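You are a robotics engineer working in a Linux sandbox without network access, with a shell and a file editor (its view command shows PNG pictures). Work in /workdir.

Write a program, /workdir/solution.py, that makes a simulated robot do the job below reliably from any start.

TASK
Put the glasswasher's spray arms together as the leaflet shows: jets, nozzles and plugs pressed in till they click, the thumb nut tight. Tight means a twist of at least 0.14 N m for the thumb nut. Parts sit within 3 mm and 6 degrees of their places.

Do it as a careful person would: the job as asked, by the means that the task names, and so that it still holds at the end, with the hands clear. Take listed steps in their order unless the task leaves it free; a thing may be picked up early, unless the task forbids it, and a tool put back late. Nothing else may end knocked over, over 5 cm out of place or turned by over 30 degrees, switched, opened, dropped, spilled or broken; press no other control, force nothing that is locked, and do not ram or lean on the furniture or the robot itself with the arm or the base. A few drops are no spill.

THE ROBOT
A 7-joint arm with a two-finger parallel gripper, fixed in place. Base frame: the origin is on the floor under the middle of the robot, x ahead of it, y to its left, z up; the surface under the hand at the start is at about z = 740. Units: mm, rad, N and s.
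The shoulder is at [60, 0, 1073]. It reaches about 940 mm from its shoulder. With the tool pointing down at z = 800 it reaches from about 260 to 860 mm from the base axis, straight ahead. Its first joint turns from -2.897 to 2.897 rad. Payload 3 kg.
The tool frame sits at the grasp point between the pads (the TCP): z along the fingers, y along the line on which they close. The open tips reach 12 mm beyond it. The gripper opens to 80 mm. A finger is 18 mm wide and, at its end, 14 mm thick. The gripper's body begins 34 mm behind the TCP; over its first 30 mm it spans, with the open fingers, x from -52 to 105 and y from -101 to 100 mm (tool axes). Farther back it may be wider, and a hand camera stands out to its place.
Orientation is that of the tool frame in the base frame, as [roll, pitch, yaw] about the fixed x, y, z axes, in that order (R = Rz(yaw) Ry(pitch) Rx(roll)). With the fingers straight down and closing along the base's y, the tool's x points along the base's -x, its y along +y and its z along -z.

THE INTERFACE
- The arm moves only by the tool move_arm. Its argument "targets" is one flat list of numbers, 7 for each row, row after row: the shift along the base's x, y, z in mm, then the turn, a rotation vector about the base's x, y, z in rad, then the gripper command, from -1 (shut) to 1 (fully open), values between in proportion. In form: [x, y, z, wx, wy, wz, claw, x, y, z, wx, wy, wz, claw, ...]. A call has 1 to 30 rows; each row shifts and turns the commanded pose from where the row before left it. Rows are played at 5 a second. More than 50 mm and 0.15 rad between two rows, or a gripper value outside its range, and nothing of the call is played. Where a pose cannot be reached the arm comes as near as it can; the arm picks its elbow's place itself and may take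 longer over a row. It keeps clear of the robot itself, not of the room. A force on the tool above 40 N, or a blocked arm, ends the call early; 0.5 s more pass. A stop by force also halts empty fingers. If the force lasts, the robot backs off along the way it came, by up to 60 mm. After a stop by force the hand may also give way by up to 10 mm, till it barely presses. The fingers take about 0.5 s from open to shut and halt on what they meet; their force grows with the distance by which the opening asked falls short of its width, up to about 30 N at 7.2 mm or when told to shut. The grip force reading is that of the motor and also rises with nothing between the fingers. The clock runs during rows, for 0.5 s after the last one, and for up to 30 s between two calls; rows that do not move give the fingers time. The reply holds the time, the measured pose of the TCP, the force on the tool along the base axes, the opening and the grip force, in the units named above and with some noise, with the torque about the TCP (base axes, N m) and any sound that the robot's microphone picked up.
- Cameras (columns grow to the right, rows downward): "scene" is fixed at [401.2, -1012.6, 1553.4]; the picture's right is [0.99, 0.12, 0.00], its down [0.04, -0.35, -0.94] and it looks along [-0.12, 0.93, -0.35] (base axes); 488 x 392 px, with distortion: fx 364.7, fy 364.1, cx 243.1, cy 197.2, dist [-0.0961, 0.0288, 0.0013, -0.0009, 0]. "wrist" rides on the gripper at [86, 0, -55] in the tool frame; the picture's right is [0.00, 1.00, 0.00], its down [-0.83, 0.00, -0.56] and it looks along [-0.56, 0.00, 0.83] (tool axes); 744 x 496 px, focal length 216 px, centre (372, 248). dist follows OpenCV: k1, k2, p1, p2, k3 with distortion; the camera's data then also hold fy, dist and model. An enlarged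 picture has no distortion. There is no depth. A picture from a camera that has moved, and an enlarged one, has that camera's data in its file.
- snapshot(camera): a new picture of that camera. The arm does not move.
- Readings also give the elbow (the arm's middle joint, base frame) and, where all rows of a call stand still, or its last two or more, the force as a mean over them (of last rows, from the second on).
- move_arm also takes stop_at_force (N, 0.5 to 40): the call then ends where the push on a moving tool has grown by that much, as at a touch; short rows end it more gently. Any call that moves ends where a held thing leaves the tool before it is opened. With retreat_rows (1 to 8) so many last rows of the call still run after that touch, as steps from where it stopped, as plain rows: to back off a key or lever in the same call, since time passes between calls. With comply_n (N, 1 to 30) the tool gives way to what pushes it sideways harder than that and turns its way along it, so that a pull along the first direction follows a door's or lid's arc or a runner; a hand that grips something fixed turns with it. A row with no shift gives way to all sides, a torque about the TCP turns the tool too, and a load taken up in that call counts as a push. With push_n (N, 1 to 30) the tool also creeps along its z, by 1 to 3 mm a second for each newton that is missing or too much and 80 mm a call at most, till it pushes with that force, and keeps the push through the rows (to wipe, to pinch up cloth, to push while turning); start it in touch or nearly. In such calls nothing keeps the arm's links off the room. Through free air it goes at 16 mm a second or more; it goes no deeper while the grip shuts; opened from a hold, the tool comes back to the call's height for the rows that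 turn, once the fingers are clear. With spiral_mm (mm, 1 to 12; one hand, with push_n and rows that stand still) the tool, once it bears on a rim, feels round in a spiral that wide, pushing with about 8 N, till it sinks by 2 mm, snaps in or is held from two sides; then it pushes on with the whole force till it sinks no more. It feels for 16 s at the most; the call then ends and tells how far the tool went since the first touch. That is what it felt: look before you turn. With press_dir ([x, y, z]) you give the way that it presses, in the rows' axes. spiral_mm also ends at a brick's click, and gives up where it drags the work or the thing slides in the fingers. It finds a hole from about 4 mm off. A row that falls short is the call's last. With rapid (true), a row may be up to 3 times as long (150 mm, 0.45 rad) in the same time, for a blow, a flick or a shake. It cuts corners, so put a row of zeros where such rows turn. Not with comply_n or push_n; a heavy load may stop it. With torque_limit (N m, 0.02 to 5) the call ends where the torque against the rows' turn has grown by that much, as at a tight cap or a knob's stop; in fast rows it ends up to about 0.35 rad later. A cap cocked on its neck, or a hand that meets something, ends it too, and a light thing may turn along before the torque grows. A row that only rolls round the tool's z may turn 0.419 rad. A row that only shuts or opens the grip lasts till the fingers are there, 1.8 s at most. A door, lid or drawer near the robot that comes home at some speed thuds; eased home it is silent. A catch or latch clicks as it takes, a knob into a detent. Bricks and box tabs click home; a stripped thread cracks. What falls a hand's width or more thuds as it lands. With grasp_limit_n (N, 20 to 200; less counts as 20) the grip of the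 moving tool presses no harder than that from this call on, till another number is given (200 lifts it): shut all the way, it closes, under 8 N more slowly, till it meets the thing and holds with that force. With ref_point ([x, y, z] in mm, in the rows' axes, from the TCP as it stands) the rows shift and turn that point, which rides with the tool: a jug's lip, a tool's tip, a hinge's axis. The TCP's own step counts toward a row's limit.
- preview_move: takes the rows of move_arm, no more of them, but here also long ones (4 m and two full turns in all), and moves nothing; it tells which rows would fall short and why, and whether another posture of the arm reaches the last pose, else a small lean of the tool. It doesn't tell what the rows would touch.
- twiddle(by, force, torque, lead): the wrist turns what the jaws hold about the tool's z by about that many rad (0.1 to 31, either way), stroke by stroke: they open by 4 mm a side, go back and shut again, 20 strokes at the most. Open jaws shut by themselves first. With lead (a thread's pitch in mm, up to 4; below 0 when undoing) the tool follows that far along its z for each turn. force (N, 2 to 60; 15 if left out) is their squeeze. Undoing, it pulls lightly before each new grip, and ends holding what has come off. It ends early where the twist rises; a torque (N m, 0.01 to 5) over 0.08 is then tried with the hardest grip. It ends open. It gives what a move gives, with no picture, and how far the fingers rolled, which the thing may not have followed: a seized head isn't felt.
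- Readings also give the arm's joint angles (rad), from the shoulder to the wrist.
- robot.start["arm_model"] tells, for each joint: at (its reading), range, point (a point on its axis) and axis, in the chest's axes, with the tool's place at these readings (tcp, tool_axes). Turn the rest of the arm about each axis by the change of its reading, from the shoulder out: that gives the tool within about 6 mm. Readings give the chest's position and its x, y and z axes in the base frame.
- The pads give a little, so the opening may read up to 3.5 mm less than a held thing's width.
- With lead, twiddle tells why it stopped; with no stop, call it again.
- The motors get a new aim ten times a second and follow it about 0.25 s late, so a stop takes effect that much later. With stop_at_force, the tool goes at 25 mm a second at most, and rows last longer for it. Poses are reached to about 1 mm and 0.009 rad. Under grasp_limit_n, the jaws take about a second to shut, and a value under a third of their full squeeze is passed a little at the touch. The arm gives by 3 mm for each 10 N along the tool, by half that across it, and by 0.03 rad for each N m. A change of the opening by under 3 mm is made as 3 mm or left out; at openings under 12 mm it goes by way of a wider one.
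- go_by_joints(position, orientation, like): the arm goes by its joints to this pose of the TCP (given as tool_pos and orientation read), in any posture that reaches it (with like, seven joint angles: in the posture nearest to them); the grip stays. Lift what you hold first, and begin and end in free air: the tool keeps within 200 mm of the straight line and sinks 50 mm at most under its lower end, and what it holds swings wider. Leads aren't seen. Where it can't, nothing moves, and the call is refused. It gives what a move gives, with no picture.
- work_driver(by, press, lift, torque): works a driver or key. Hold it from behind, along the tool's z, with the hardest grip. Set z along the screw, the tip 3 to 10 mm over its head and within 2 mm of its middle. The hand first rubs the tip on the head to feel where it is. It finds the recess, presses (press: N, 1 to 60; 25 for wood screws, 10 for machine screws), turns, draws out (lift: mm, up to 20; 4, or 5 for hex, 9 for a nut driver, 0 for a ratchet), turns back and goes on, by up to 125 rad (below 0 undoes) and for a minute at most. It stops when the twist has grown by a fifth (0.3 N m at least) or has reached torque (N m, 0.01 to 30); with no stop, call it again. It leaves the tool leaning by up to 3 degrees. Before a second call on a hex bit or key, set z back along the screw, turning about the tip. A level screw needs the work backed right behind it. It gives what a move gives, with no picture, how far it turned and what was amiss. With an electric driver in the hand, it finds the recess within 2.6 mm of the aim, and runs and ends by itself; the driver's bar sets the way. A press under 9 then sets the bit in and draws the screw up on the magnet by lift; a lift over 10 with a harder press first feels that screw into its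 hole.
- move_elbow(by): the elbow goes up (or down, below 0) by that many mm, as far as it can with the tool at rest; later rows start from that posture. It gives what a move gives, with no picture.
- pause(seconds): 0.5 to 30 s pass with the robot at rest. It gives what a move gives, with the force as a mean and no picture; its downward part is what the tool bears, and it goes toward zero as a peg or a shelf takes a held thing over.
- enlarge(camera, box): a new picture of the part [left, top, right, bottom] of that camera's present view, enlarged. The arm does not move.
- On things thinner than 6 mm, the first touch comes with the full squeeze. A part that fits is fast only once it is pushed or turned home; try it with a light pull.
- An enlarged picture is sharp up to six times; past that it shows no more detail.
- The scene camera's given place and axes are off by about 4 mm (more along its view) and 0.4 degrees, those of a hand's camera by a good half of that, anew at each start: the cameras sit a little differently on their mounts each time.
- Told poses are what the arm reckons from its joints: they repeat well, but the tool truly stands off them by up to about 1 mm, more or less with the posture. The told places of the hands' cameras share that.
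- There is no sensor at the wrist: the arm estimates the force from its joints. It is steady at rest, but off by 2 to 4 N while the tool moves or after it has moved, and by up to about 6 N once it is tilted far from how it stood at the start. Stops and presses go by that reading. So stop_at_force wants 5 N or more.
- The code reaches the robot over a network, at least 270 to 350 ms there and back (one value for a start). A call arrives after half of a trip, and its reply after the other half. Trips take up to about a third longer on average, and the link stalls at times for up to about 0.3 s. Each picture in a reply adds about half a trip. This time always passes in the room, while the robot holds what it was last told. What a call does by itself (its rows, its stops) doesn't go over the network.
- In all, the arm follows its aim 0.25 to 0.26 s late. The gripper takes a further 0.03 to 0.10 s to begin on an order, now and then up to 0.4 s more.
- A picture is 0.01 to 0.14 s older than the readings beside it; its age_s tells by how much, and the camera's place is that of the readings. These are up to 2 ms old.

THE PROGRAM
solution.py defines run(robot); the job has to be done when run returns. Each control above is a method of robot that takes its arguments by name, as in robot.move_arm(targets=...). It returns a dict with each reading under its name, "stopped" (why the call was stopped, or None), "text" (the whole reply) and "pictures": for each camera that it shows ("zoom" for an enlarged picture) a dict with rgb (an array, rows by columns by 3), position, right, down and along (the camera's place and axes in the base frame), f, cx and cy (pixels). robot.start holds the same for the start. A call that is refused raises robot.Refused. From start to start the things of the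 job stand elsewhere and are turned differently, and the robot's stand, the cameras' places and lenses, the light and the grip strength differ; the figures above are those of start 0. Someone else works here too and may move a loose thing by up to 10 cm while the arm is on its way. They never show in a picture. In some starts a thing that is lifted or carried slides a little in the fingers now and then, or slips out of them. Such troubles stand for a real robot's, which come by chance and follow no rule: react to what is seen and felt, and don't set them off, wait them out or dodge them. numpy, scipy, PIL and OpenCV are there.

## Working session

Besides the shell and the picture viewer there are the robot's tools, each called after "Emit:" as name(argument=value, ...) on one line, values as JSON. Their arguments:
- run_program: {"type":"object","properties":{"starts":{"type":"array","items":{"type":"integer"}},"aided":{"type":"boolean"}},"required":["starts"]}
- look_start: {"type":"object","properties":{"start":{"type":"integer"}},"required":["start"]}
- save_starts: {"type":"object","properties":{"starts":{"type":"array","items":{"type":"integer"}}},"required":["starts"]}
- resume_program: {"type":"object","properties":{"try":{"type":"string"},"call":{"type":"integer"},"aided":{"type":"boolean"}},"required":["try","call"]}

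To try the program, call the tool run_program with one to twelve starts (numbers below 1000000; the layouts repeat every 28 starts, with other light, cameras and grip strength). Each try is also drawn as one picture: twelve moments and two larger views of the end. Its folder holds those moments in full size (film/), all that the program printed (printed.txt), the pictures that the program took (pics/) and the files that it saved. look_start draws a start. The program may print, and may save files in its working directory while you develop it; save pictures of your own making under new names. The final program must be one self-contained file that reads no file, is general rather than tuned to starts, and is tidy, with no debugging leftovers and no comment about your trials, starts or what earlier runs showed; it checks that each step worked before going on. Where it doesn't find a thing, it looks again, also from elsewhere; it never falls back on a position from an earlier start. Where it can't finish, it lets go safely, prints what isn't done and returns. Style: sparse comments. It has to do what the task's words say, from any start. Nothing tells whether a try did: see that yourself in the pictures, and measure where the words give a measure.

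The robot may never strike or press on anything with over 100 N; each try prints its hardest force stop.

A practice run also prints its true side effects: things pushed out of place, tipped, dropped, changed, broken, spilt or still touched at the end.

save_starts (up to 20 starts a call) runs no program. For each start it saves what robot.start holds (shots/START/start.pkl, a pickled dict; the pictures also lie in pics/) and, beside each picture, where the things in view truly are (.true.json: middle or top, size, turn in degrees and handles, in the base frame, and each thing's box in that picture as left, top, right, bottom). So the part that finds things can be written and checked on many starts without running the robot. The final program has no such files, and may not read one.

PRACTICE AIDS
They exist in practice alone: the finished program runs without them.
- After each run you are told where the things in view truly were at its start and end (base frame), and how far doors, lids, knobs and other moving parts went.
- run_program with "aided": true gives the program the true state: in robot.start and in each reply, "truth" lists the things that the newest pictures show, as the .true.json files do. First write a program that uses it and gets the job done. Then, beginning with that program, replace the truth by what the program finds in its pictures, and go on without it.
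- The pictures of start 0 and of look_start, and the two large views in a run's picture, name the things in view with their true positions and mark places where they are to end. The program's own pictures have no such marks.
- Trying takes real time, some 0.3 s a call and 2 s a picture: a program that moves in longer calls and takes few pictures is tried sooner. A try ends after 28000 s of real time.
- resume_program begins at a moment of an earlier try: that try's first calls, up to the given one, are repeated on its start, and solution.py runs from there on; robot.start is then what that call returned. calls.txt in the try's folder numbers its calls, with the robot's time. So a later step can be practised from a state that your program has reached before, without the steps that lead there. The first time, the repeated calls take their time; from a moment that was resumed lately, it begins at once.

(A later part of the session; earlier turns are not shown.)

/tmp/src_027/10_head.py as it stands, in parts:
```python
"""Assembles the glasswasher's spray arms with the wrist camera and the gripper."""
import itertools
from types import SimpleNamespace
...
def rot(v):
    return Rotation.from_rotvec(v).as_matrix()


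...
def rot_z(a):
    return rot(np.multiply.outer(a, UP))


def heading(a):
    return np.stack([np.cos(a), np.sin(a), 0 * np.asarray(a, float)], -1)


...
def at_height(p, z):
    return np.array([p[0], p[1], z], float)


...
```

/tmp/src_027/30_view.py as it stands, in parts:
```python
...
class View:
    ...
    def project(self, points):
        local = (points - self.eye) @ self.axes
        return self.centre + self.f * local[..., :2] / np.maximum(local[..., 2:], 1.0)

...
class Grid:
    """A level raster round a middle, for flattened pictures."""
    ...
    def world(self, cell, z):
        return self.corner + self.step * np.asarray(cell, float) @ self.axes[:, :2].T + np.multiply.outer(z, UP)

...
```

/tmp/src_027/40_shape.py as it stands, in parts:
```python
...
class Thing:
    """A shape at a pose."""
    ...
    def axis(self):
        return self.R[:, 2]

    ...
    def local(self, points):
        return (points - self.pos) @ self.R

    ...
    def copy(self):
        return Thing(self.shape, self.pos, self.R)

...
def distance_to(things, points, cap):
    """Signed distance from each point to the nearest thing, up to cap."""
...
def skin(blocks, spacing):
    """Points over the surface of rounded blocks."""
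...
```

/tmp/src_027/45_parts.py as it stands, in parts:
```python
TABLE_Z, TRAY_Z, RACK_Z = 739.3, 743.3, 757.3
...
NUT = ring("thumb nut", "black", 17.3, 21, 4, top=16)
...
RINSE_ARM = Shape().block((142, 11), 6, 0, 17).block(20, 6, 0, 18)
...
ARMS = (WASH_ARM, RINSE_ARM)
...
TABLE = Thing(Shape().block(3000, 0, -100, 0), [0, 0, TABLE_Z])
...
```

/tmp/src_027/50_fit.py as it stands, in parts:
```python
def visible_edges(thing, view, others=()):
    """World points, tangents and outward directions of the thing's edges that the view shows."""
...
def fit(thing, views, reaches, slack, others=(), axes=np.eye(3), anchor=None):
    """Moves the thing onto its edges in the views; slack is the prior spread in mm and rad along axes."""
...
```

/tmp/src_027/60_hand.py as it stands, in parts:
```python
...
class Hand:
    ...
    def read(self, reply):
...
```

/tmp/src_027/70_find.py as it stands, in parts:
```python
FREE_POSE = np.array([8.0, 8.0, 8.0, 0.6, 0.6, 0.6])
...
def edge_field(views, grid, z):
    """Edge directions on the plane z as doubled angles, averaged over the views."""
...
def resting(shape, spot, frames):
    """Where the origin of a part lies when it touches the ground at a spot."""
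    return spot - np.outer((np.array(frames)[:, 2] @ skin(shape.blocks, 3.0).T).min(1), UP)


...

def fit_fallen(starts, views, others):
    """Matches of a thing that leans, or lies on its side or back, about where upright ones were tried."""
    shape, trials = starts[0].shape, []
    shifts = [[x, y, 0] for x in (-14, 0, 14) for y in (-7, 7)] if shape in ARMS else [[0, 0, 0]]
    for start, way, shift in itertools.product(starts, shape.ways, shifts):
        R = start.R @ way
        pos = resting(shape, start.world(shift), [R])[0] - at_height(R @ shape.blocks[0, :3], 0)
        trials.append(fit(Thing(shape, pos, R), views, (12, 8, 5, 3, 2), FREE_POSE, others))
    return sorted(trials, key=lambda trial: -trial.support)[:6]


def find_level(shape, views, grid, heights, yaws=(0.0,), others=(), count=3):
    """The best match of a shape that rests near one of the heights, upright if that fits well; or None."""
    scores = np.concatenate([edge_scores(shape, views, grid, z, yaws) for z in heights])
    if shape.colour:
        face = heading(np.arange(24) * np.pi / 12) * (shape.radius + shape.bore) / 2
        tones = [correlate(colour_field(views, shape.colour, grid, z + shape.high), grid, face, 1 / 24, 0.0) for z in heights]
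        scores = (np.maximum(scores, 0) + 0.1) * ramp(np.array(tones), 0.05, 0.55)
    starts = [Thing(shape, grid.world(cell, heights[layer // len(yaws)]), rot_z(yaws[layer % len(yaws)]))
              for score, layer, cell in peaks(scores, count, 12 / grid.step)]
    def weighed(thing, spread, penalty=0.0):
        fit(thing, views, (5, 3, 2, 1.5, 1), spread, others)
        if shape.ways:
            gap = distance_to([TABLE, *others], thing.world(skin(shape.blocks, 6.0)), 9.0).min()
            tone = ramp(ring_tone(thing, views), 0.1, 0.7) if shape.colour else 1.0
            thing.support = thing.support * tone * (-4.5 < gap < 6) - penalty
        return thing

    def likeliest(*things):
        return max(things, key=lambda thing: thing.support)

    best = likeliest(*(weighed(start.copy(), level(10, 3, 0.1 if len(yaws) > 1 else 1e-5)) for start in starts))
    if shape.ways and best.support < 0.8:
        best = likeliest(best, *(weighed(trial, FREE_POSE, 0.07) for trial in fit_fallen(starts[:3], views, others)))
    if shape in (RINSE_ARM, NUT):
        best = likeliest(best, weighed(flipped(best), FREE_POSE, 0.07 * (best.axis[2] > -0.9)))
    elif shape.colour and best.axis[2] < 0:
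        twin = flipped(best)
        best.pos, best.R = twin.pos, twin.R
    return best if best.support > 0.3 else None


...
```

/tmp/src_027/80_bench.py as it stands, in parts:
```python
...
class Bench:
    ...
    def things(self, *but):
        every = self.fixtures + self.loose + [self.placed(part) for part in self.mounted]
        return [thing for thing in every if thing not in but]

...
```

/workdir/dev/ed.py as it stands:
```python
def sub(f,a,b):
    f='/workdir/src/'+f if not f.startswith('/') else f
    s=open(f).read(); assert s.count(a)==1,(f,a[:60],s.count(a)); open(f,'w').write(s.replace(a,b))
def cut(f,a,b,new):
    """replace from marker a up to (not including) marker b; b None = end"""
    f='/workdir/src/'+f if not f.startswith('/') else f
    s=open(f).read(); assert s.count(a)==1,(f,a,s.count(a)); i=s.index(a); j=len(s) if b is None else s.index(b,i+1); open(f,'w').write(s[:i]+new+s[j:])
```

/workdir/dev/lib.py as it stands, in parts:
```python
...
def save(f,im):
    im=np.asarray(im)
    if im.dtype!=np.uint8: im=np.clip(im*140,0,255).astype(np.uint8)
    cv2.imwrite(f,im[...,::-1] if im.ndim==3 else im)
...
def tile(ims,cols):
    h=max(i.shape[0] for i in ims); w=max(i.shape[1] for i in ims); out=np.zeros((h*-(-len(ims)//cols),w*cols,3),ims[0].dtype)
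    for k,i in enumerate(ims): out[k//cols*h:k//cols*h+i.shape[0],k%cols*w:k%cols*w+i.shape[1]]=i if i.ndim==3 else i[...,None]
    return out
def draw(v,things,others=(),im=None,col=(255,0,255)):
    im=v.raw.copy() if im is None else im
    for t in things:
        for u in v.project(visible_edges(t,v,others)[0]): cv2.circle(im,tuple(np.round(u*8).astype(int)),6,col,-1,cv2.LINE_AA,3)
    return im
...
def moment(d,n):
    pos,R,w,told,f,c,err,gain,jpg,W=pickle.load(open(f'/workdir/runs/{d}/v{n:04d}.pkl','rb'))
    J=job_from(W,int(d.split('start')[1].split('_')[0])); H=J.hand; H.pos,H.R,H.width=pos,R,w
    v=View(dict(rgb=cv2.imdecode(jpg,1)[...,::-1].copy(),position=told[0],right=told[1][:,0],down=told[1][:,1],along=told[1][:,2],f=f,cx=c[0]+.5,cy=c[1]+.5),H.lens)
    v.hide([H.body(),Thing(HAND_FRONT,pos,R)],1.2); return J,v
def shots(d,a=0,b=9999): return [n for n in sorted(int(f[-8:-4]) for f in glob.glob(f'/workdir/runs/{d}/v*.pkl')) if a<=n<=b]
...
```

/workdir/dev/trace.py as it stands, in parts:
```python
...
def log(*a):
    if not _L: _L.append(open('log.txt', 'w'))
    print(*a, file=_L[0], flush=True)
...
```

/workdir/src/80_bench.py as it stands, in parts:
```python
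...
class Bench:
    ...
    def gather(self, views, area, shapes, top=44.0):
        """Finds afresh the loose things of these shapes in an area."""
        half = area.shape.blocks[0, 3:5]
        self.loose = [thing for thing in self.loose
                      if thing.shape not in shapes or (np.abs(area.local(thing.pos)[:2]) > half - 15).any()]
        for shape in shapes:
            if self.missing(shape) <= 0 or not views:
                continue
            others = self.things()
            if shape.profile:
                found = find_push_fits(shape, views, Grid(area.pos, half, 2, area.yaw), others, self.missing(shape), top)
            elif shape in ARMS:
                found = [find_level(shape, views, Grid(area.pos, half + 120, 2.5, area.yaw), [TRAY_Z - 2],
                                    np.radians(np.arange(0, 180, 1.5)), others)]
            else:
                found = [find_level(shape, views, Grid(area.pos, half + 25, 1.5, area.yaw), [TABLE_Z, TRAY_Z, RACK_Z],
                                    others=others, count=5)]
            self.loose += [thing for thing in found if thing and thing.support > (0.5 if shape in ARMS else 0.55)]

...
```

View /workdir/pics/m.png

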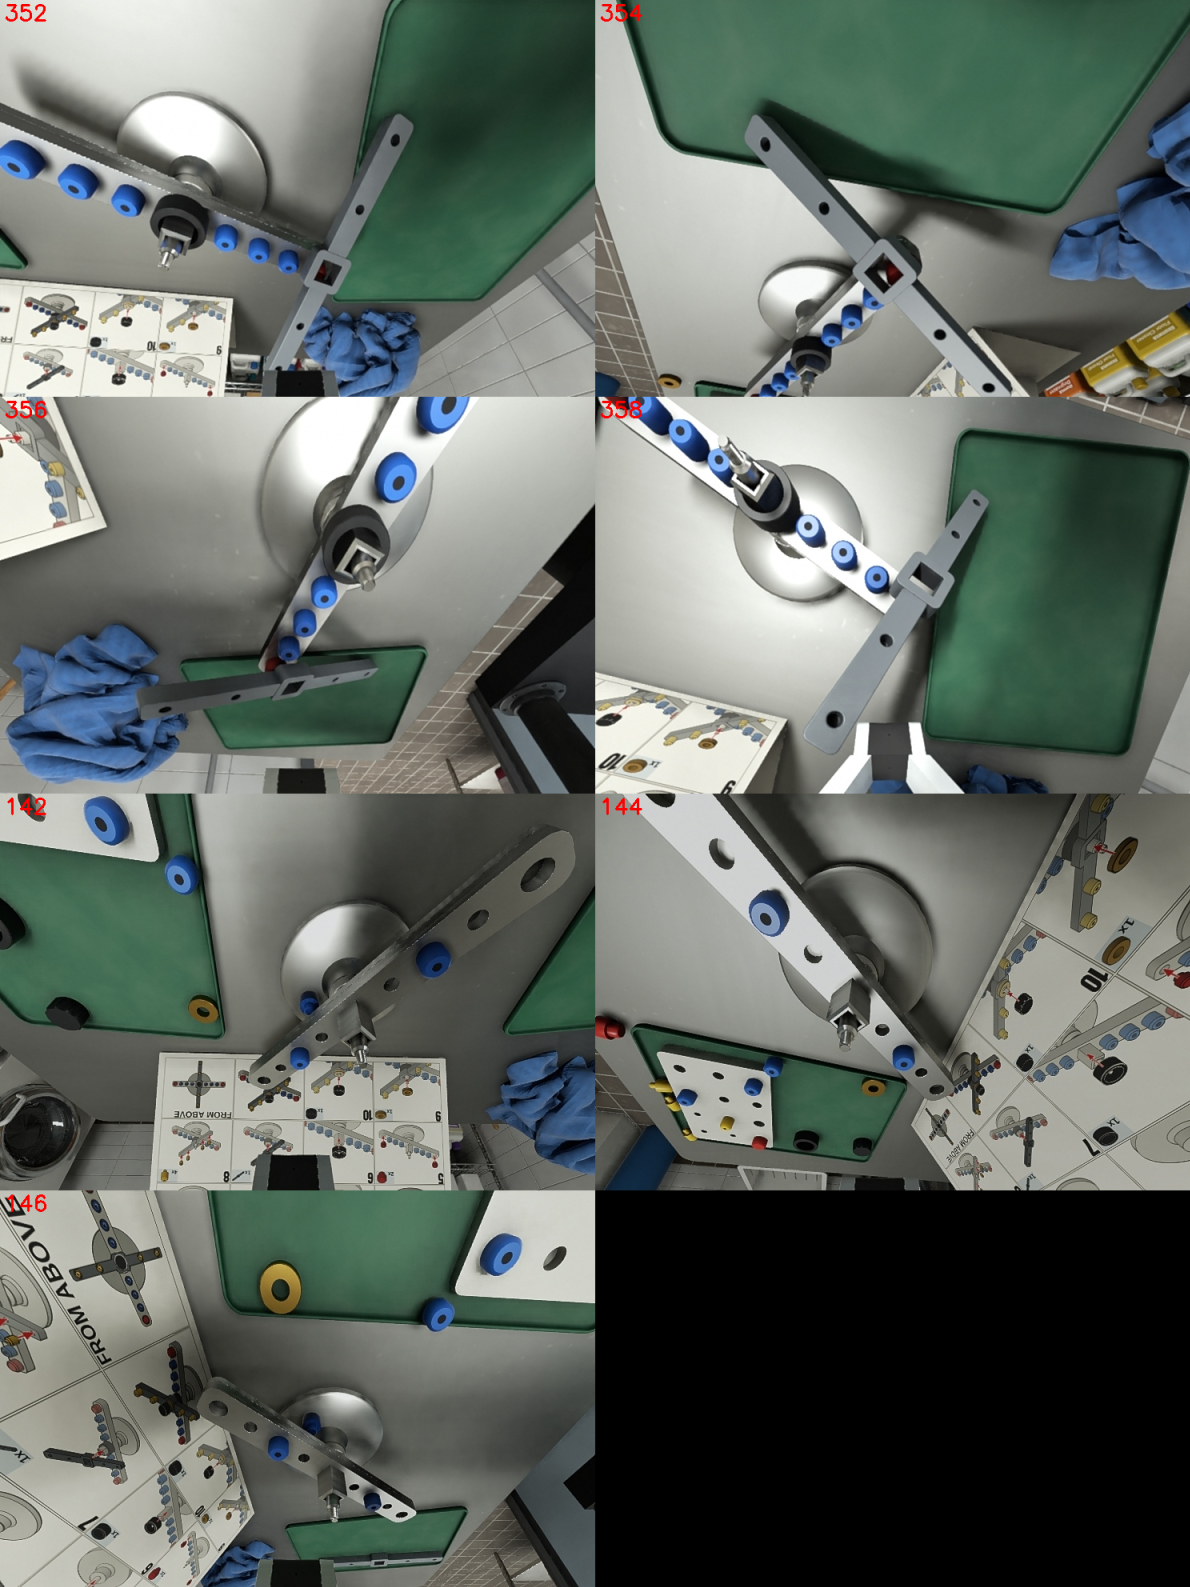

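```bash
cd /workdir; cat src/20_kin.py src/30_view.py src/50_fit.py; grep -n "^def \|^class \|    def " src/40_shape.py src/55_shade.py
```

```text
MAST, HEAD = np.array([-174.0, 186.0]), np.array([-115.0, 175.0, 1550.0])


class Kinematics:
    """Forward and inverse kinematics of the arm, for many postures at once."""

    def __init__(self, start):
        model = start["arm_model"]
        axes, origin = np.array(start["chest axes"]).T, np.array(start["chest position"])
        self.points = np.array(model["point"]) @ axes.T + origin
        self.axes = unit(np.array(model["axis"]) @ axes.T)
        self.tcp = axes @ model["tcp"] + origin
        self.tool = Rotation.from_matrix(axes @ np.array(model["tool_axes"]).T).as_matrix()
        self.zero = np.array(model["at"])
        self.low, self.high = np.array(model["range"]).T
        self.cross = np.cross(np.eye(3), self.axes[:, None, :])
        self.shoulder = self.points[0]

    def forward(self, q):
        d = (np.atleast_2d(q) - self.zero)[..., None, None]
        turns = np.eye(3) + np.sin(d) * self.cross + (1 - np.cos(d)) * (self.cross @ self.cross)
        R, t = np.broadcast_to(np.eye(3), (len(d), 3, 3)), np.zeros((len(d), 3))
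        points, axes = [], []
        for i in range(7):
            points.append(R @ self.points[i] + t)
            axes.append(R @ self.axes[i])
            R = R @ turns[:, i]
            t = points[-1] - R @ self.points[i]
        return R @ self.tcp + t, R @ self.tool, np.stack(points, 1), np.stack(axes, 1)

    def linearise(self, q, p, R):
        here, frame, points, axes = self.forward(q)
        jac = np.concatenate([np.cross(axes, here[:, None] - points) / 400, axes], 2)
        return np.hstack([(p - here) / 400, rotvec(R @ frame.transpose(0, 2, 1))]), jac

    def solve(self, p, R, seed, steps=25, swivel=None):
        """Postures that reach the poses, and whether they do; with swivel the elbow is steered too."""
        q = np.array(np.broadcast_to(seed, (len(p), 7)))
        for k in range(steps):
            error, jac = self.linearise(q, p, R)
            flat = jac.transpose(0, 2, 1)
            inverse = jac @ np.linalg.inv(flat @ jac + (2e-3 if k < steps - 4 else 2e-4) * np.eye(6))
            move = inverse @ error[..., None]
            if swivel is not None and k < steps - 4:
                pull = np.maximum(self.low + 0.5 - q, 0) - np.maximum(q - self.high + 0.5, 0)
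                pull[:, 2] -= 0.5 * (q[:, 2] - swivel)
                move += 0.5 * (np.eye(7) - inverse @ flat) @ pull[..., None]
            move = move[..., 0]
            move /= np.maximum(1, np.abs(move).max(1, keepdims=True) / 0.5)
            q = np.clip(q + move, self.low + 0.03, self.high - 0.03)
        return q, norm(self.linearise(q, p, R)[0]) < 0.004

    def postures(self, p, R):
        """Elbow-up postures for the poses."""
        azimuth = bearing(p - self.shoulder)
        side = R[:, :, 1]
        spin = wrap(bearing(side) - np.pi / 2 - azimuth - 0.78) + 0.78
        seed = np.tile([0.0, 0.3, 0.0, 1.8, 0.0, 1.0, 0.0], (len(p), 1))
        seed[:, 0], seed[:, 6] = azimuth, np.clip(-spin, self.low[6] + 0.2, self.high[6] - 0.2)
        q, reached = self.solve(p, R, seed, swivel=0.0)
        for swivel in (0.35, 0.7, 1.05):
            tight = reached & (self.own_room(q) < 15)
            if tight.any():
                q[tight], reached[tight] = self.solve(p[tight], R[tight], q[tight], swivel=swivel)
        return q, reached & (self.own_room(q) > 0)

    def own_room(self, q):
        """Spare distance from the forearm to the robot's mast and head."""
        joints = self.forward(q)[2]
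        limb = np.linspace(joints[:, 3], joints[:, 5], 8, axis=1)
        return np.minimum(norm(limb[..., :2] - MAST) - 110, norm(limb - HEAD) - 210).min(1)

    def ease(self, q):
        """Room to the nearest joint limit, and distance from a singular posture."""
        jac = self.linearise(q, np.zeros(3), np.eye(3))[1]
        room = np.minimum(q - self.low, self.high - q).min(1)
        return room, np.linalg.svd(jac, compute_uv=False)[:, -1]


class Lens:
    """What is learned about the wrist camera: its colour cast and its mounting error."""

    def __init__(self):
        self.gain = np.ones(3, np.float32)
        self.error = np.zeros(6)


class View:
    """A wrist picture with its calibrated geometry and its colour maps."""

    def __init__(self, picture, lens):
        self.lens, self.raw, self.maps = lens, np.asarray(picture["rgb"]), {}
        told = np.column_stack([picture["right"], picture["down"], picture["along"]])
        self.told = np.array(picture["position"], float), Rotation.from_matrix(told).as_matrix()
        self.f, self.centre = picture["f"], np.array([picture["cx"], picture["cy"]]) - 0.5
        self.size = np.array(self.raw.shape[1::-1])
        self.blocked = np.zeros(self.raw.shape[:2], np.uint8)
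        self.mount(lens.error)

    def mount(self, error, shift=0.0):
        self.eye = self.told[0] + self.told[1] @ error[3:] + shift
        self.axes = self.told[1] @ rot(error[:3] / 200)

    def depth(self, points):
        return (points - self.eye) @ self.axes[:, 2]

    def project(self, points):
        local = (points - self.eye) @ self.axes
        return self.centre + self.f * local[..., :2] / np.maximum(local[..., 2:], 1.0)

    def sees(self, points):
        uv = self.project(points)
        inside = ((uv > 2) & (uv < self.size - 3)).all(-1)
        cell = np.clip(uv, 0, self.size - 1).astype(int)
        return inside & (self.blocked[cell[..., 1], cell[..., 0]] == 0)

    def hide(self, things, margin):
        for thing in things:
            for block in thing.shape.blocks + margin * np.array([0, 0, 0, 1, 1, 1, 0]):
                outline = self.project(thing.world(skin([block], 6.0 if block[6] else 1000.0)))
                cv2.fillConvexPoly(self.blocked, cv2.convexHull(np.clip(outline, -30000, 30000).astype(np.int32)), 1)

    def map(self, name):
        if name not in self.maps:
            if name == "rgb":
                gain = self.lens.gain
                self.maps[name] = cv2.GaussianBlur(np.minimum(self.raw * gain, 255 * gain.min()), (0, 0), 0.8)
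            elif name == "free":
                self.maps[name] = (self.blocked == 0).astype(np.float32)
            else:
                self.maps[name] = COLOUR_MAPS[name](*np.moveaxis(self.map("rgb"), -1, 0)).astype(np.float32)
        return self.maps[name]

    def sample(self, name, uv):
        flat = np.reshape(uv, (-1, 2)).T[::-1]
        image = np.atleast_3d(self.map(name))
        values = [ndimage.map_coordinates(image[..., k], flat, order=1, mode="nearest") for k in range(image.shape[2])]
        return np.stack(values, -1).reshape(uv.shape[:-1] + (-1,))

    def flatten(self, name, grid, z):
        """The named map as it lies on the level plane z."""
        plane = np.column_stack([grid.step * grid.axes[:, 0], grid.step * grid.axes[:, 1],
                                 at_height(grid.corner, z) - self.eye])
        inner = np.array([[self.f, 0, self.centre[0]], [0, self.f, self.centre[1]], [0, 0, 1]])
        flat = cv2.warpPerspective(self.map(name), inner @ self.axes.T @ plane, grid.shape[::-1],
                                   flags=cv2.INTER_LINEAR | cv2.WARP_INVERSE_MAP)
        along = self.axes[:, 2] @ plane
        behind = along[0] * np.arange(grid.shape[1]) + along[1] * np.arange(grid.shape[0])[:, None] + along[2] < 1
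        flat[behind] = 0
        return flat


class Grid:
    """A level raster round a middle, for flattened pictures."""

    def __init__(self, middle, half, step, yaw=0.0):
        half = np.broadcast_to(half, 2)
        self.step, self.axes, self.yaw = step, rot_z(yaw), yaw
        self.corner = at_height(middle, 0) - self.axes[:, :2] @ half
        self.shape = tuple(int(2 * h / step) + 1 for h in half[::-1])

    def world(self, cell, z):
        return self.corner + self.step * np.asarray(cell, float) @ self.axes[:, :2].T + np.multiply.outer(z, UP)

    def cell(self, points):
        return (points - self.corner) @ self.axes[:, :2] / self.step


def ramp(x, low, high):
    return np.clip((x - low) / (high - low), 0, 1)


COLOUR_MAPS = {
    "grey": lambda r, g, b: (r + g + b) / 3,
    "white": lambda r, g, b: ramp(np.minimum(np.minimum(r, g), b), 0.55, 0.85),
    "black": lambda r, g, b: ramp(np.maximum(np.maximum(r, g), b), 0.85, 0.6) * ramp(np.ptp([r, g, b], axis=0) / (g + 0.2), 0.22, 0.12),
    "green": lambda r, g, b: ramp((g - r) / (g + 0.1), 0.12, 0.28) * ramp((g - b) / (g + 0.1), 0.0, 0.1),
    "blue": lambda r, g, b: np.maximum(b - np.maximum(r, g), 0) * 3,
    "red": lambda r, g, b: np.maximum(r - g - np.abs(g - b) - 0.03, 0) * 2,
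    "yellow": lambda r, g, b: np.maximum(np.minimum(r, g) - b - 0.2 * np.maximum(r - g, 0) - 0.03, 0) * 2.5,
}


def visible_edges(thing, view, others=()):
    """World points, tangents and outward directions of the thing's edges that the view shows."""
    edges = thing.shape.edges
    rays = thing.local(view.eye) - edges[:, 0]
    facing = (edges[:, 2:] * rays[:, None]).sum(-1) > 0
    edges = edges[(facing[:, 0] != facing[:, 1]) | (thing.shape.creases & facing.any(1))]
    points = thing.world(edges[:, 0])
    inside = view.sees(points)
    edges, points = edges[inside], points[inside]
    if len(points):
        steps = np.array([2.5, 5, 8, 12, 17, 23, 30, 40, 52])
        march = points[:, None] + unit(view.eye - points)[:, None] * steps[:, None]
        clear = distance_to([thing, *others], march, 1.0).min(1) > -0.3
        edges, points = edges[clear], points[clear]
    return points, edges[:, 1] @ thing.R.T, (edges[:, 2] + edges[:, 3]) @ thing.R.T


def match_edges(thing, view, reach, others=()):
    """For each shown edge: its point, the normal of its sight plane, the picture's offset (mm) and its weight."""
    points, tangents, outward = visible_edges(thing, view, others)
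    if len(points) < 4:
        return np.zeros((0, 3)), np.zeros((0, 3)), np.zeros(0), np.zeros(0), np.zeros(0)
    normals = unit(np.cross(points - view.eye, tangents))
    normals *= np.where((normals * outward).sum(1) < 0, -1, 1)[:, None]
    uv, along = view.project(points), unit(view.project(points + 0.1 * tangents) - view.project(points))
    across = along[:, ::-1] * [1, -1]
    scale = ((view.project(points + 0.1 * normals) - uv) * across).sum(1) * 10
    across, scale = across * np.sign(scale)[:, None], np.abs(scale) + 1e-6
    span = np.maximum(reach * scale, 2.0)
    ticks = np.linspace(-1, 1, 2 * int(np.clip(span.mean(), 4, 16)) + 1)
    line = uv[:, None] + (span[:, None] * ticks)[..., None] * across[:, None]
    gap = (np.maximum(1.0, span * (ticks[1] - ticks[0]))[:, None] * across)[:, None]
    inner, outer = view.sample("rgb", line - gap), view.sample("rgb", line + gap)
    contrast = norm(inner - outer) / (0.02 + 0.02 * norm(inner + outer))
    best = np.argmax(np.sqrt(np.maximum(contrast, 0)) * (1 - 0.4 * ticks ** 2), 1)
    rows, middle = np.arange(len(best)), np.clip(best, 1, len(ticks) - 2)
    a, b, c = (contrast[rows, middle + k] for k in (-1, 0, 1))
    shift = np.clip((c - a) / np.maximum(4 * b - 2 * a - 2 * c, 1e-6), -1, 1)
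    offset = (ticks[middle] + shift * (ticks[1] - ticks[0])) * span / scale
    return points, normals, offset, ramp(b, 0.4, 1.2) * (best == middle), 1 / scale


def fit(thing, views, reaches, slack, others=(), axes=np.eye(3), anchor=None):
    """Moves the thing onto its edges in the views; slack is the prior spread in mm and rad along axes."""
    anchor = anchor or Thing(thing.shape, thing.pos, thing.R)
    turn = np.kron(np.eye(2), axes)
    prior = turn @ np.diag(1 / np.square(slack)) @ turn.T
    support = 0.0
    for reach in reaches:
        matches = [match_edges(thing, view, reach, others) for view in views]
        points, normals, offset, weight, pixel = (np.concatenate(m) for m in zip(*matches))
        if len(points) < 12:
            support = 0.0
            break
        jac = np.hstack([normals, np.cross(points - thing.pos, normals)])
        drift = np.r_[thing.pos - anchor.pos, rotvec(thing.R @ anchor.R.T)]
        noise, step = np.hypot(0.15, 0.4 * pixel), np.zeros(6)
        for width in (reach / 2, reach / 4, reach / 6):
            w = weight / (1 + ((offset - jac @ step) / np.maximum(width, noise)) ** 2) ** 2 / (3 * noise) ** 2
            step = np.linalg.solve(jac.T * w @ jac + prior, jac.T @ (w * offset) - prior @ drift)
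        thing.pos, thing.R = thing.pos + step[:3], rot(step[3:]) @ thing.R
        support = np.mean(weight * (np.abs(offset - jac @ step) < 0.35 + 0.8 * pixel))
    thing.support = support
    return thing


def level(shift, lift=0.01, spin=1e-5, lean=1e-5):
    return np.array([shift, shift, lift, lean, lean, spin])


def calibrate(lens, views, rack):
    """Finds the camera's mounting error from the rack as seen from several sides, each with its own arm error."""
    shifts = np.zeros((len(views), 3))
    spread = np.r_[level(20, 0.5, 0.2, 0.003), 1.0, 1.0, 1.0, 3.0, 3.0, 3.0, 1.0, np.full(shifts.size, 0.7)]
    prior, start = np.diag(1 / np.square(spread)), Thing(rack.shape, at_height(rack.pos, RACK_Z), rack.R)
    for reach in (12, 10, 8, 6, 5, 4, 3, 2, 1.5, 1, 1):
        rows = []
        for view, own in zip(views, np.eye(len(views))):
            points, normals, offset, weight, pixel = match_edges(rack, view, reach)
            camera = [np.cross(points - view.eye, normals) @ view.axes / 200, normals @ view.axes]
            rows.append(np.column_stack([offset, weight, np.hypot(0.2, 0.3 * pixel), normals, np.cross(points - rack.pos, normals),
                                         -np.hstack(camera), pixel, -np.kron(own, normals)]))
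        rows = np.vstack(rows)
        (offset, weight, noise), jac = rows[:, :3].T, rows[:, 3:]
        drift = np.r_[rack.pos - start.pos, rotvec(rack.R @ start.R.T), lens.error, 0, shifts.ravel()]
        step = np.zeros(len(drift))
        for width in (reach / 2, reach / 3, reach / 4):
            w = weight / (1 + ((offset - jac @ step) / np.maximum(width, 1.5 * noise)) ** 2) ** 2 / (6 * noise) ** 2
            step = np.linalg.solve(jac.T * w @ jac + prior, jac.T @ (w * offset) - prior @ drift)
        rack.pos, rack.R, lens.error = rack.pos + step[:3], rot(step[3:6]) @ rack.R, lens.error + step[6:12]
        shifts += step[13:].reshape(-1, 3)
        for view, shift in zip(views, shifts):
            view.mount(lens.error, shift)
    rack.support = np.mean(weight * (np.abs(offset - jac @ step) < 2 * noise))


src/40_shape.py:1:class Shape:
src/40_shape.py:4:    def __init__(self, spacing=3.0):
src/40_shape.py:10:    def block(self, half, radius, low, high, at=(0, 0)):
src/40_shape.py:15:    def _add(self, points, tangents, first, second, crease):
src/40_shape.py:20:    def _loop(self, core, radius, at):
src/40_shape.py:33:    def sweep(self, profile, core=(0, 0), creases=(), at=(0, 0)):
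src/40_shape.py:54:    def hole(self, radius, height, core=(0, 0), at=(0, 0), face=UP):
src/40_shape.py:59:    def keep(self, wanted):
src/40_shape.py:65:class Thing:
src/40_shape.py:68:    def __init__(self, shape, pos, R=None):
src/40_shape.py:74:    def axis(self):
src/40_shape.py:78:    def yaw(self):
src/40_shape.py:81:    def world(self, local):
src/40_shape.py:84:    def local(self, points):
src/40_shape.py:87:    def moved(self, pos, R):
src/40_shape.py:90:    def copy(self):
src/40_shape.py:93:    def corners(self, margin=0.0):
src/40_shape.py:98:    def distance(self, points):
src/40_shape.py:110:def merged(parts):
src/40_shape.py:122:def distance_to(things, points, cap):
src/40_shape.py:137:def skin(blocks, spacing):
src/55_shade.py:1:def head_middle(part):
src/55_shade.py:5:def cast(part, origins, rays):
src/55_shade.py:33:class Window:
src/55_shade.py:36:    def __init__(self, shape, middle, views, others, step=1.2):
src/55_shade.py:61:    def compare(self, part):
src/55_shade.py:83:    def detail(self, patches):
src/55_shade.py:86:    def fit(self, part, rounds, slack, axes=np.eye(3)):
```

```bash
cd /workdir; python3 - <<'E'
import sys; sys.path.insert(0,'dev')
from ed import *
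cut('70_find.py','def fit_fallen(starts, views, others):','def find_level(','''def find_bars(shape, views, grid, count=6):
    """Where a spray arm may lie in any way, from pairs of long edges that are level or slope."""
    heights, piece, lines = TABLE_Z + np.arange(12, 160, 6.0), 32.0, []
    fields, middle = np.array([edge_field(views, grid, z) for z in heights]), (np.array(grid.shape[::-1]) - 1) / 2
    halves, steps = np.rint(shape.blocks[0, 4:6] / grid.step).astype(int), np.arange(-3.5, 4)
    for yaw in np.radians(np.arange(0, 180, 2)):
        turn = cv2.getRotationMatrix2D(tuple(middle), np.degrees(yaw - grid.yaw), 1)
        along = np.tensordot(-heading(2 * (yaw - grid.yaw))[:2].astype(np.float32), fields, (0, 1))
        along = np.array([cv2.blur(cv2.warpAffine(layer, turn, grid.shape[::-1]), (int(piece / grid.step), 1)) for layer in along])
        along = along[..., ::4]
        pairs = np.max([np.minimum(np.roll(along, half, 1), np.roll(along, -half, 1)) for half in halves], 0)
        pairs = np.pad(pairs, ((14, 14), (0, 0), (0, 0)))
        for pitch in np.arange(-0.6, 0.61, 0.075):
            rises = np.rint(steps * piece * np.sin(pitch) / 6).astype(int)
            runs = np.rint(steps * piece * np.cos(pitch) / (4 * grid.step)).astype(int)
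            score = sum(np.roll(pairs[14 + rise:][:len(heights)], -run, 2) for rise, run in zip(rises, runs))
            layer, row, column = np.unravel_index(score.argmax(), score.shape)
            top = grid.world(cv2.invertAffineTransform(turn) @ [4 * column, row, 1], heights[layer])
            lines.append((score.max(), Thing(shape, top, rot_z(yaw) @ rot([0, -pitch, 0]))))
    bars = []
    for _, line in sorted(lines, key=lambda line: -line[0]):
        ends = line.world([[-90, 0, 0], [90, 0, 0]])
        if len(bars) < count and all(np.abs(bar.local(ends)[:, 1:]).max() > 14 for bar in bars):
            bars.append(line)
    return [Thing(shape, bar.world([shift, 0, -9] - way @ shape.blocks[0, :3]), bar.R @ way)
            for bar in bars for way in shape.ways for shift in (-20, 0, 20)]


def tumbled(starts):
    """Poses of a ring that leans, or lies on its side or back, about where upright ones were tried."""
    shape = starts[0].shape
    return [Thing(shape, resting(shape, start.pos, [way])[0] - at_height(way @ shape.blocks[0, :3], 0), way)
            for start in starts for way in shape.ways]


''')
sub('70_find.py','''        best = likeliest(best, *(weighed(trial, FREE_POSE, 0.07) for trial in fit_fallen(starts[:3], views, others)))
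''','''        trials = find_bars(shape, views, grid) if shape in ARMS else tumbled(starts[:3])
        trials = sorted((fit(trial, views, (12, 8, 5, 3, 2), FREE_POSE, others) for trial in trials), key=lambda trial: -trial.support)
        best = likeliest(best, *(weighed(trial, FREE_POSE, 0.07) for trial in trials[:8]))
''')
E
cat > /tmp/t1.py <<'E'
exec(open('/workdir/dev/lib.py').read())
def ds(t): return t and f"{t.shape.name.split()[1]} {t.pos.round(0)} ax{t.axis.round(2)} yaw{np.degrees(t.yaw):.0f} s{t.support:.2f}"
import re
for d,a,b in eval(sys.argv[1]):
  for l in open(f'/workdir/runs/{d}/log.txt'):
    m=re.match(r'\[(\d+)\] scan: \[(.*?)\] (\d+)',l)
    if m and a<=int(m[1])<=b:
        n=int(m[1]); ns=shots(d,n-7,n)
        if len(ns)<2: continue
        vs=[moment(d,k) for k in ns]; B=vs[0][0].bench; vs=[v for _,v in vs]
        B.loose=[t for t in B.loose if t.shape is not RINSE_ARM]
        mid=np.array(m[2].split(),float); t0=time.time()
        r=find_level(RINSE_ARM,vs,Grid(mid,int(m[3])+120,2.5),[TRAY_Z-2],np.radians(np.arange(0,180,1.5)),B.things())
        print(d,n,mid.round(),len(vs),ds(r),f'{time.time()-t0:.0f}s',flush=True)
E
export OMP_NUM_THREADS=1; (python3 /tmp/t1.py "[('027_start73',350,490)]" > /tmp/a.txt 2>&1 & python3 /tmp/t1.py "[('026_start55',360,470)]" > /tmp/b.txt 2>&1; wait); cat /tmp/a.txt /tmp/b.txt
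```

```text
027_start73 358 [-44. 573. 943.] 4 arm [-208.  362.  737.] ax[0. 0. 1.] yaw11 s0.34 16s
027_start73 374 [-215.  367.  761.] 4 None 17s
027_start73 382 [-215.  367.  761.] 4 arm [-329.  498.  738.] ax[-0. -0.  1.] yaw101 s0.38 16s
027_start73 390 [-210.  452.  739.] 4 None 21s
027_start73 398 [-243.  629.  739.] 4 arm [-192.  365.  742.] ax[-0.  0.  1.] yaw-0 s0.32 18s
027_start73 406 [ 60. 544. 739.] 4 arm [303. 533. 739.] ax[-0. -0.  1.] yaw88 s0.40 21s
027_start73 414 [425. 463. 739.] 4 arm [318. 560. 741.] ax[-0. -0.  1.] yaw87 s0.37 21s
027_start73 422 [430. 643. 739.] 4 arm [318. 578. 741.] ax[-0.  0.  1.] yaw88 s0.32 19s
027_start73 436 [ 55. 367. 761.] 4 arm [301. 543. 740.] ax[-0. -0.  1.] yaw88 s0.44 16s
027_start73 444 [-80. 601. 761.] 4 None 18s
027_start73 452 [-350.  601.  761.] 4 None 18s
027_start73 454 [-485.  367.  761.] 4 arm [-633.  179.  740.] ax[0. 0. 1.] yaw68 s0.45 16s
027_start73 454 [-350.  133.  761.] 4 arm [-614.  149.  742.] ax[-0. -0.  1.] yaw70 s0.39 15s
027_start73 463 [-215.  367.  761.] 4 arm [-329.  498.  756.] ax[ 0.1   0.02 -1.  ] yaw101 s0.64 15s
027_start73 471 [-210.  452.  739.] 4 None 18s
027_start73 479 [-243.  629.  739.] 4 arm [-194.  364.  740.] ax[-0.  0.  1.] yaw-1 s0.32 20s
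027_start73 487 [ 60. 544. 739.] 4 arm [302. 526. 740.] ax[-0.  0.  1.] yaw88 s0.40 20s
026_start55 370 [100. 686. 942.] 4 arm [215. 635. 763.] ax[ 0.35 -0.94  0.01] yaw21 s0.87 17s
026_start55 383 [214. 633. 740.] 4 arm [215. 614. 769.] ax[-0.33  0.89 -0.32] yaw21 s0.58 24s
026_start55 391 [213. 640. 738.] 4 arm [208. 632. 763.] ax[ 0.35 -0.93 -0.01] yaw21 s0.68 26s
026_start55 399 [212. 639. 738.] 4 arm [206. 632. 763.] ax[ 0.35 -0.94 -0.01] yaw21 s0.68 26s
026_start55 407 [208. 638. 738.] 4 arm [224. 620. 740.] ax[0. 0. 1.] yaw20 s0.40 26s
026_start55 415 [212. 639. 738.] 4 arm [208. 633. 763.] ax[ 0.35 -0.93 -0.01] yaw21 s0.70 25s
026_start55 423 [208. 638. 738.] 4 arm [202. 631. 764.] ax[ 0.35 -0.93 -0.01] yaw21 s0.65 25s
026_start55 431 [212. 639. 738.] 4 arm [207. 614. 763.] ax[-0.35  0.94 -0.01] yaw21 s0.63 25s
026_start55 439 [209. 638. 738.] 4 arm [210. 615. 763.] ax[-0.35  0.94 -0.01] yaw21 s0.66 25s
026_start55 447 [213. 639. 738.] 4 arm [215. 617. 763.] ax[-0.35  0.94 -0.  ] yaw21 s0.69 24s
026_start55 455 [209. 638. 738.] 4 arm [209. 615. 763.] ax[-0.35  0.94 -0.  ] yaw21 s0.66 25s
026_start55 463 [213. 639. 738.] 4 arm [209. 633. 763.] ax[ 0.35 -0.93 -0.01] yaw21 s0.69 25s
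```

```bash
cd /workdir; cat > /tmp/t2.py <<'E'
exec(open('/workdir/dev/lib.py').read())
def ds(t): return t and f"{t.shape.name.split()[1]} {t.pos.round(0)} ax{t.axis.round(2)} yaw{np.degrees(t.yaw):.0f} s{t.support:.2f}"
d='027_start73'
vs=[moment(d,k) for k in (352,354,356,358)]; B=vs[0][0].bench; vs=[v for _,v in vs]; others=B.things()
tr=find_bars(RINSE_ARM,vs,Grid(np.array([-44,573,0.]),290,2.5))
for t in tr[1::12]: print(ds(t))
T=Thing(RINSE_ARM,[-76,576,813],rot_z(np.radians(72))@rot([0,-.45,0]))
fit(T,vs,(12,8,5,3,2,2,1.5,1),FREE_POSE,others); print(ds(T))
print(distance_to([TABLE,*others],T.world(skin(RINSE_ARM.blocks,6.)),9.).min())
f=[fit(t,vs,(12,8,5,3,2),FREE_POSE,others) for t in tr]
for t in sorted(f,key=lambda t:-t.support)[:8]: print(ds(t),distance_to([TABLE,*others],t.world(skin(RINSE_ARM.blocks,6.)),9.).min())
save('/workdir/pics/m.png',tile([draw(v,[T],others) for v in vs],2))
E
OMP_NUM_THREADS=1 python3 /tmp/t2.py
```

```text
arm [133. 530. 746.] ax[-0.07  0.03  1.  ] yaw160 s0.00
arm [-193.  382.  740.] ax[0. 0. 1.] yaw10 s0.00
arm [130. 528. 740.] ax[ 0.07 -0.03  1.  ] yaw160 s0.00
arm [-306.  506.  758.] ax[-0.  0.  1.] yaw100 s0.00
arm [159. 521. 746.] ax[ 0.14 -0.06  0.99] yaw158 s0.00
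arm [-316.  515.  752.] ax[ 0.01 -0.07  1.  ] yaw94 s0.00
arm [-75. 581. 814.] ax[-0.16 -0.47  0.87] yaw72 s0.92
-5.369411
arm [-342.  489.  749.] ax[ 0.55  0.1  -0.83] yaw100 s0.74 -16.830688
arm [-343.  521.  732.] ax[-0.64 -0.11  0.76] yaw99 s0.70 -20.748768
arm [-346.  508.  748.] ax[ 0.56  0.1  -0.82] yaw100 s0.68 -17.096584
arm [-342.  514.  731.] ax[-0.64 -0.11  0.76] yaw98 s0.65 -21.31675
arm [-345.  533.  732.] ax[-0.64 -0.11  0.76] yaw99 s0.63 -21.1086
arm [-338.  492.  731.] ax[-0.64 -0.11  0.76] yaw98 s0.59 -21.477459
arm [109. 523. 765.] ax[ 0.36  0.91 -0.22] yaw161 s0.57 -17.290064
arm [ 99. 527. 759.] ax[ 0.34  0.94 -0.07] yaw160 s0.57 -16.84059
```

```bash
cd /workdir; python3 - <<'E'
import sys; sys.path.insert(0,'dev')
from ed import *
sub('70_find.py','def find_bars(shape, views, grid, count=6):','def find_bars(shape, views, grid, others, count=6):')
sub('70_find.py','''    fields, middle = np.array([edge_field(views, grid, z) for z in heights]), (np.array(grid.shape[::-1]) - 1) / 2
''','''    cells, middle = np.stack(np.indices(grid.shape)[::-1], -1), (np.array(grid.shape[::-1]) - 1) / 2
    fields = np.array([edge_field(views, grid, z) * (distance_to(others, grid.world(cells, z), 8.0) > 6) for z in heights])
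''')
sub('70_find.py','find_bars(shape, views, grid) if','find_bars(shape, views, grid, others) if')
sub('70_find.py',"(-4.5 < gap < 6) - penalty","(-4.5 - 4 * (shape in ARMS) < gap < 6) - penalty")
sub('70_find.py','''    if shape in (RINSE_ARM, NUT):
''','''        if shape in ARMS:
            slid = [Thing(shape, best.world([shift, 0, 0]), best.R) for shift in (-24, -16, -8, 8, 16, 24)]
            best = likeliest(best, *(weighed(trial, FREE_POSE, 0.07) for trial in slid))
    if shape in (RINSE_ARM, NUT):
''')
E
sed -i 's/Grid(np.array(\[-44,573,0.\]),290,2.5))/Grid(np.array([-44,573,0.]),290,2.5),others)/' /tmp/t2.py; time OMP_NUM_THREADS=1 python3 /tmp/t2.py
```

```text
arm [-193.  382.  740.] ax[0. 0. 1.] yaw10 s0.00
arm [-306.  506.  758.] ax[-0.  0.  1.] yaw100 s0.00
arm [188. 510. 746.] ax[-0.  0.  1.] yaw160 s0.00
arm [-316.  515.  752.] ax[ 0.01 -0.07  1.  ] yaw94 s0.00
arm [-118.  588.  740.] ax[-0.  0.  1.] yaw94 s0.00
arm [-311.  555.  764.] ax[-0.02 -0.22  0.97] yaw86 s0.00
arm [-75. 581. 814.] ax[-0.16 -0.47  0.87] yaw72 s0.92
-5.369411
arm [-342.  489.  749.] ax[ 0.55  0.1  -0.83] yaw100 s0.74 -16.830688
arm [-343.  521.  732.] ax[-0.64 -0.11  0.76] yaw99 s0.70 -20.748768
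arm [-346.  508.  748.] ax[ 0.56  0.1  -0.82] yaw100 s0.68 -17.096584
arm [-342.  514.  731.] ax[-0.64 -0.11  0.76] yaw98 s0.65 -21.31675
arm [-345.  533.  732.] ax[-0.64 -0.11  0.76] yaw99 s0.63 -21.1086
arm [-338.  492.  731.] ax[-0.64 -0.11  0.76] yaw98 s0.59 -21.477459
arm [-326.  502.  748.] ax[-0.84 -0.18 -0.52] yaw101 s0.54 -18.075281
arm [172. 501. 772.] ax[ 0.35  0.91 -0.21] yaw160 s0.53 -17.306778
real	0m16.219s
user	0m16.003s
sys	0m0.211s
```

```bash
cd /workdir; python3 - <<'E'
import sys; sys.path.insert(0,'dev')
from ed import *
cut('70_find.py','def find_bars(','    bars = []','''def find_bars(shape, views, grid, others, count=8):
    """Where a spray arm may lie in any way, from pairs of long edges that are level or slope."""
    heights, steps, lines = TABLE_Z + np.arange(12, 160, 4.0), np.arange(-120, 121, 15), []
    cells, middle = np.stack(np.indices(grid.shape)[::-1], -1), (np.array(grid.shape[::-1]) - 1) / 2
    fields = np.array([edge_field(views, grid, z) * (distance_to(others, grid.world(cells, z), 8.0) > 6) for z in heights])
    halves = np.rint(shape.blocks[0, 4:6] / grid.step).astype(int)
    for yaw in np.radians(np.arange(0, 180, 2)):
        turn = cv2.getRotationMatrix2D(tuple(middle), np.degrees(yaw - grid.yaw), 1)
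        along = np.tensordot(-heading(2 * (yaw - grid.yaw))[:2].astype(np.float32), fields, (0, 1))
        along = np.array([cv2.warpAffine(layer, turn, grid.shape[::-1])[:, ::4].T for layer in along]).clip(0, 0.6)
        pairs = np.max([np.sqrt(np.roll(along, half, 2) * np.roll(along, -half, 2)) for half in halves], 0)
        padded = np.pad(pairs, ((20, 20), (20, 20), (0, 0)))
        for pitch in np.arange(-0.6, 0.61, 0.05):
            offsets = 20 + np.rint(np.outer(steps, [np.sin(pitch) / 4, np.cos(pitch) / (4 * grid.step)])).astype(int)
            score = sum(padded[rise:rise + pairs.shape[0], run:run + pairs.shape[1]] for rise, run in offsets)
            layer, column, row = np.unravel_index(score.argmax(), score.shape)
            top = grid.world(cv2.invertAffineTransform(turn) @ [4 * column, row, 1], heights[layer])
            lines.append((score.max(), Thing(shape, top, rot_z(yaw) @ rot([0, -pitch, 0]))))
''')
sub('70_find.py','            bars.append(line)\n','            bars.append(line); print(round(_,2))\n')
E
time OMP_NUM_THREADS=1 python3 /tmp/t2.py
```

```text
8.59
8.07
7.52
7.11
7.08
7.04
6.88
6.8
arm [-312.  506.  754.] ax[ 0.01 -0.1   1.  ] yaw94 s0.00
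arm [-306.  506.  758.] ax[ 0. -0.  1.] yaw100 s0.00
arm [-193.  384.  742.] ax[-0. -0.  1.] yaw10 s0.00
arm [-304.  506.  762.] ax[-0.01 -0.2   0.98] yaw88 s0.00
arm [123. 533. 746.] ax[-0.05  0.02  1.  ] yaw160 s0.00
arm [-78. 572. 808.] ax[-0.15 -0.46  0.88] yaw72 s0.00
arm [-299.  530.  766.] ax[ 0. -0.  1.] yaw104 s0.00
arm [-116.  584.  742.] ax[-0.   -0.05  1.  ] yaw90 s0.00
arm [-75. 581. 814.] ax[-0.16 -0.47  0.87] yaw72 s0.92
-5.369411
arm [-78. 573. 829.] ax[ 0.22  0.45 -0.86] yaw72 s0.88 -4.805125
arm [-76. 580. 833.] ax[ 0.22  0.45 -0.86] yaw72 s0.72 -4.307834
arm [-343.  521.  732.] ax[-0.64 -0.11  0.76] yaw99 s0.70 -20.748768
arm [-339.  486.  730.] ax[-0.62 -0.11  0.78] yaw100 s0.68 -21.997965
arm [-84. 555. 818.] ax[ 0.22  0.45 -0.87] yaw72 s0.66 -7.0520744
arm [-343.  522.  731.] ax[-0.64 -0.11  0.76] yaw99 s0.66 -21.191242
arm [-73. 588. 818.] ax[-0.17 -0.47  0.87] yaw72 s0.65 -4.297737
arm [-343.  505.  730.] ax[-0.64 -0.12  0.76] yaw100 s0.64 -22.517689
real	0m22.787s
user	0m22.459s
sys	0m0.323s
```

```bash
cd /workdir; python3 - <<'E'
import sys; sys.path.insert(0,'dev')
from ed import *
sub('70_find.py','''    cells, middle = np.stack(np.indices(grid.shape)[::-1], -1), (np.array(grid.shape[::-1]) - 1) / 2
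    fields = np.array([edge_field(views, grid, z) * (distance_to(others, grid.world(cells, z), 8.0) > 6) for z in heights])
''','''    views, middle = [view.without_edges(others) for view in views], (np.array(grid.shape[::-1]) - 1) / 2
    fields = np.array([edge_field(views, grid, z) for z in heights])
''')
sub('30_view.py','''    def map(self, name):''','''    def without_edges(self, things):
        """A copy in which the edges of these things are masked."""
        view = copy.copy(self)
        view.blocked, view.maps = self.blocked.copy(), {}
        for thing in things:
            for pixel in self.project(visible_edges(thing, self)[0]).astype(int).tolist():
                cv2.circle(view.blocked, pixel, 5, 1, -1)
        return view

    def map(self, name):''')
sub('10_head.py','import itertools','import copy\nimport itertools')
E
time OMP_NUM_THREADS=1 python3 /tmp/t2.py
```

```text
6.82
6.68
6.64
6.53
6.49
6.3
6.25
6.23
arm [-116.  606.  750.] ax[-0.   -0.15  0.99] yaw90 s0.00
arm [-75. 582. 812.] ax[-0.15 -0.46  0.88] yaw72 s0.00
arm [-113.  606.  738.] ax[-0.   -0.05  1.  ] yaw88 s0.00
arm [-122.  599.  750.] ax[-0. -0.  1.] yaw86 s0.00
arm [-101.  737.  819.] ax[-0.11  0.37  0.92] yaw106 s0.00
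arm [-112.  582.  742.] ax[0.   0.05 1.  ] yaw90 s0.00
arm [-83. 731. 824.] ax[-0.09  0.43  0.9 ] yaw102 s0.00
arm [-115.  591.  754.] ax[ 0. -0.  1.] yaw92 s0.00
arm [-75. 581. 814.] ax[-0.16 -0.47  0.87] yaw72 s0.92
-5.369411
arm [-75. 581. 814.] ax[-0.17 -0.47  0.87] yaw72 s0.91 -5.3834906
arm [-78. 573. 829.] ax[ 0.22  0.45 -0.86] yaw72 s0.88 -4.789485
arm [-73. 590. 839.] ax[ 0.23  0.45 -0.86] yaw72 s0.67 -4.665846
arm [-84. 555. 818.] ax[ 0.22  0.45 -0.87] yaw72 s0.66 -7.0400467
arm [-69. 574. 824.] ax[-0.86  0.44 -0.27] yaw72 s0.58 -7.4960117
arm [-70. 598. 824.] ax[-0.17 -0.47  0.87] yaw72 s0.57 -4.6595793
arm [-81. 564. 803.] ax[-0.17 -0.47  0.87] yaw72 s0.55 -6.5682945
arm [-64. 590. 834.] ax[-0.86  0.44 -0.27] yaw72 s0.54 -5.8722324
real	0m24.569s
user	0m24.132s
sys	0m0.420s
```

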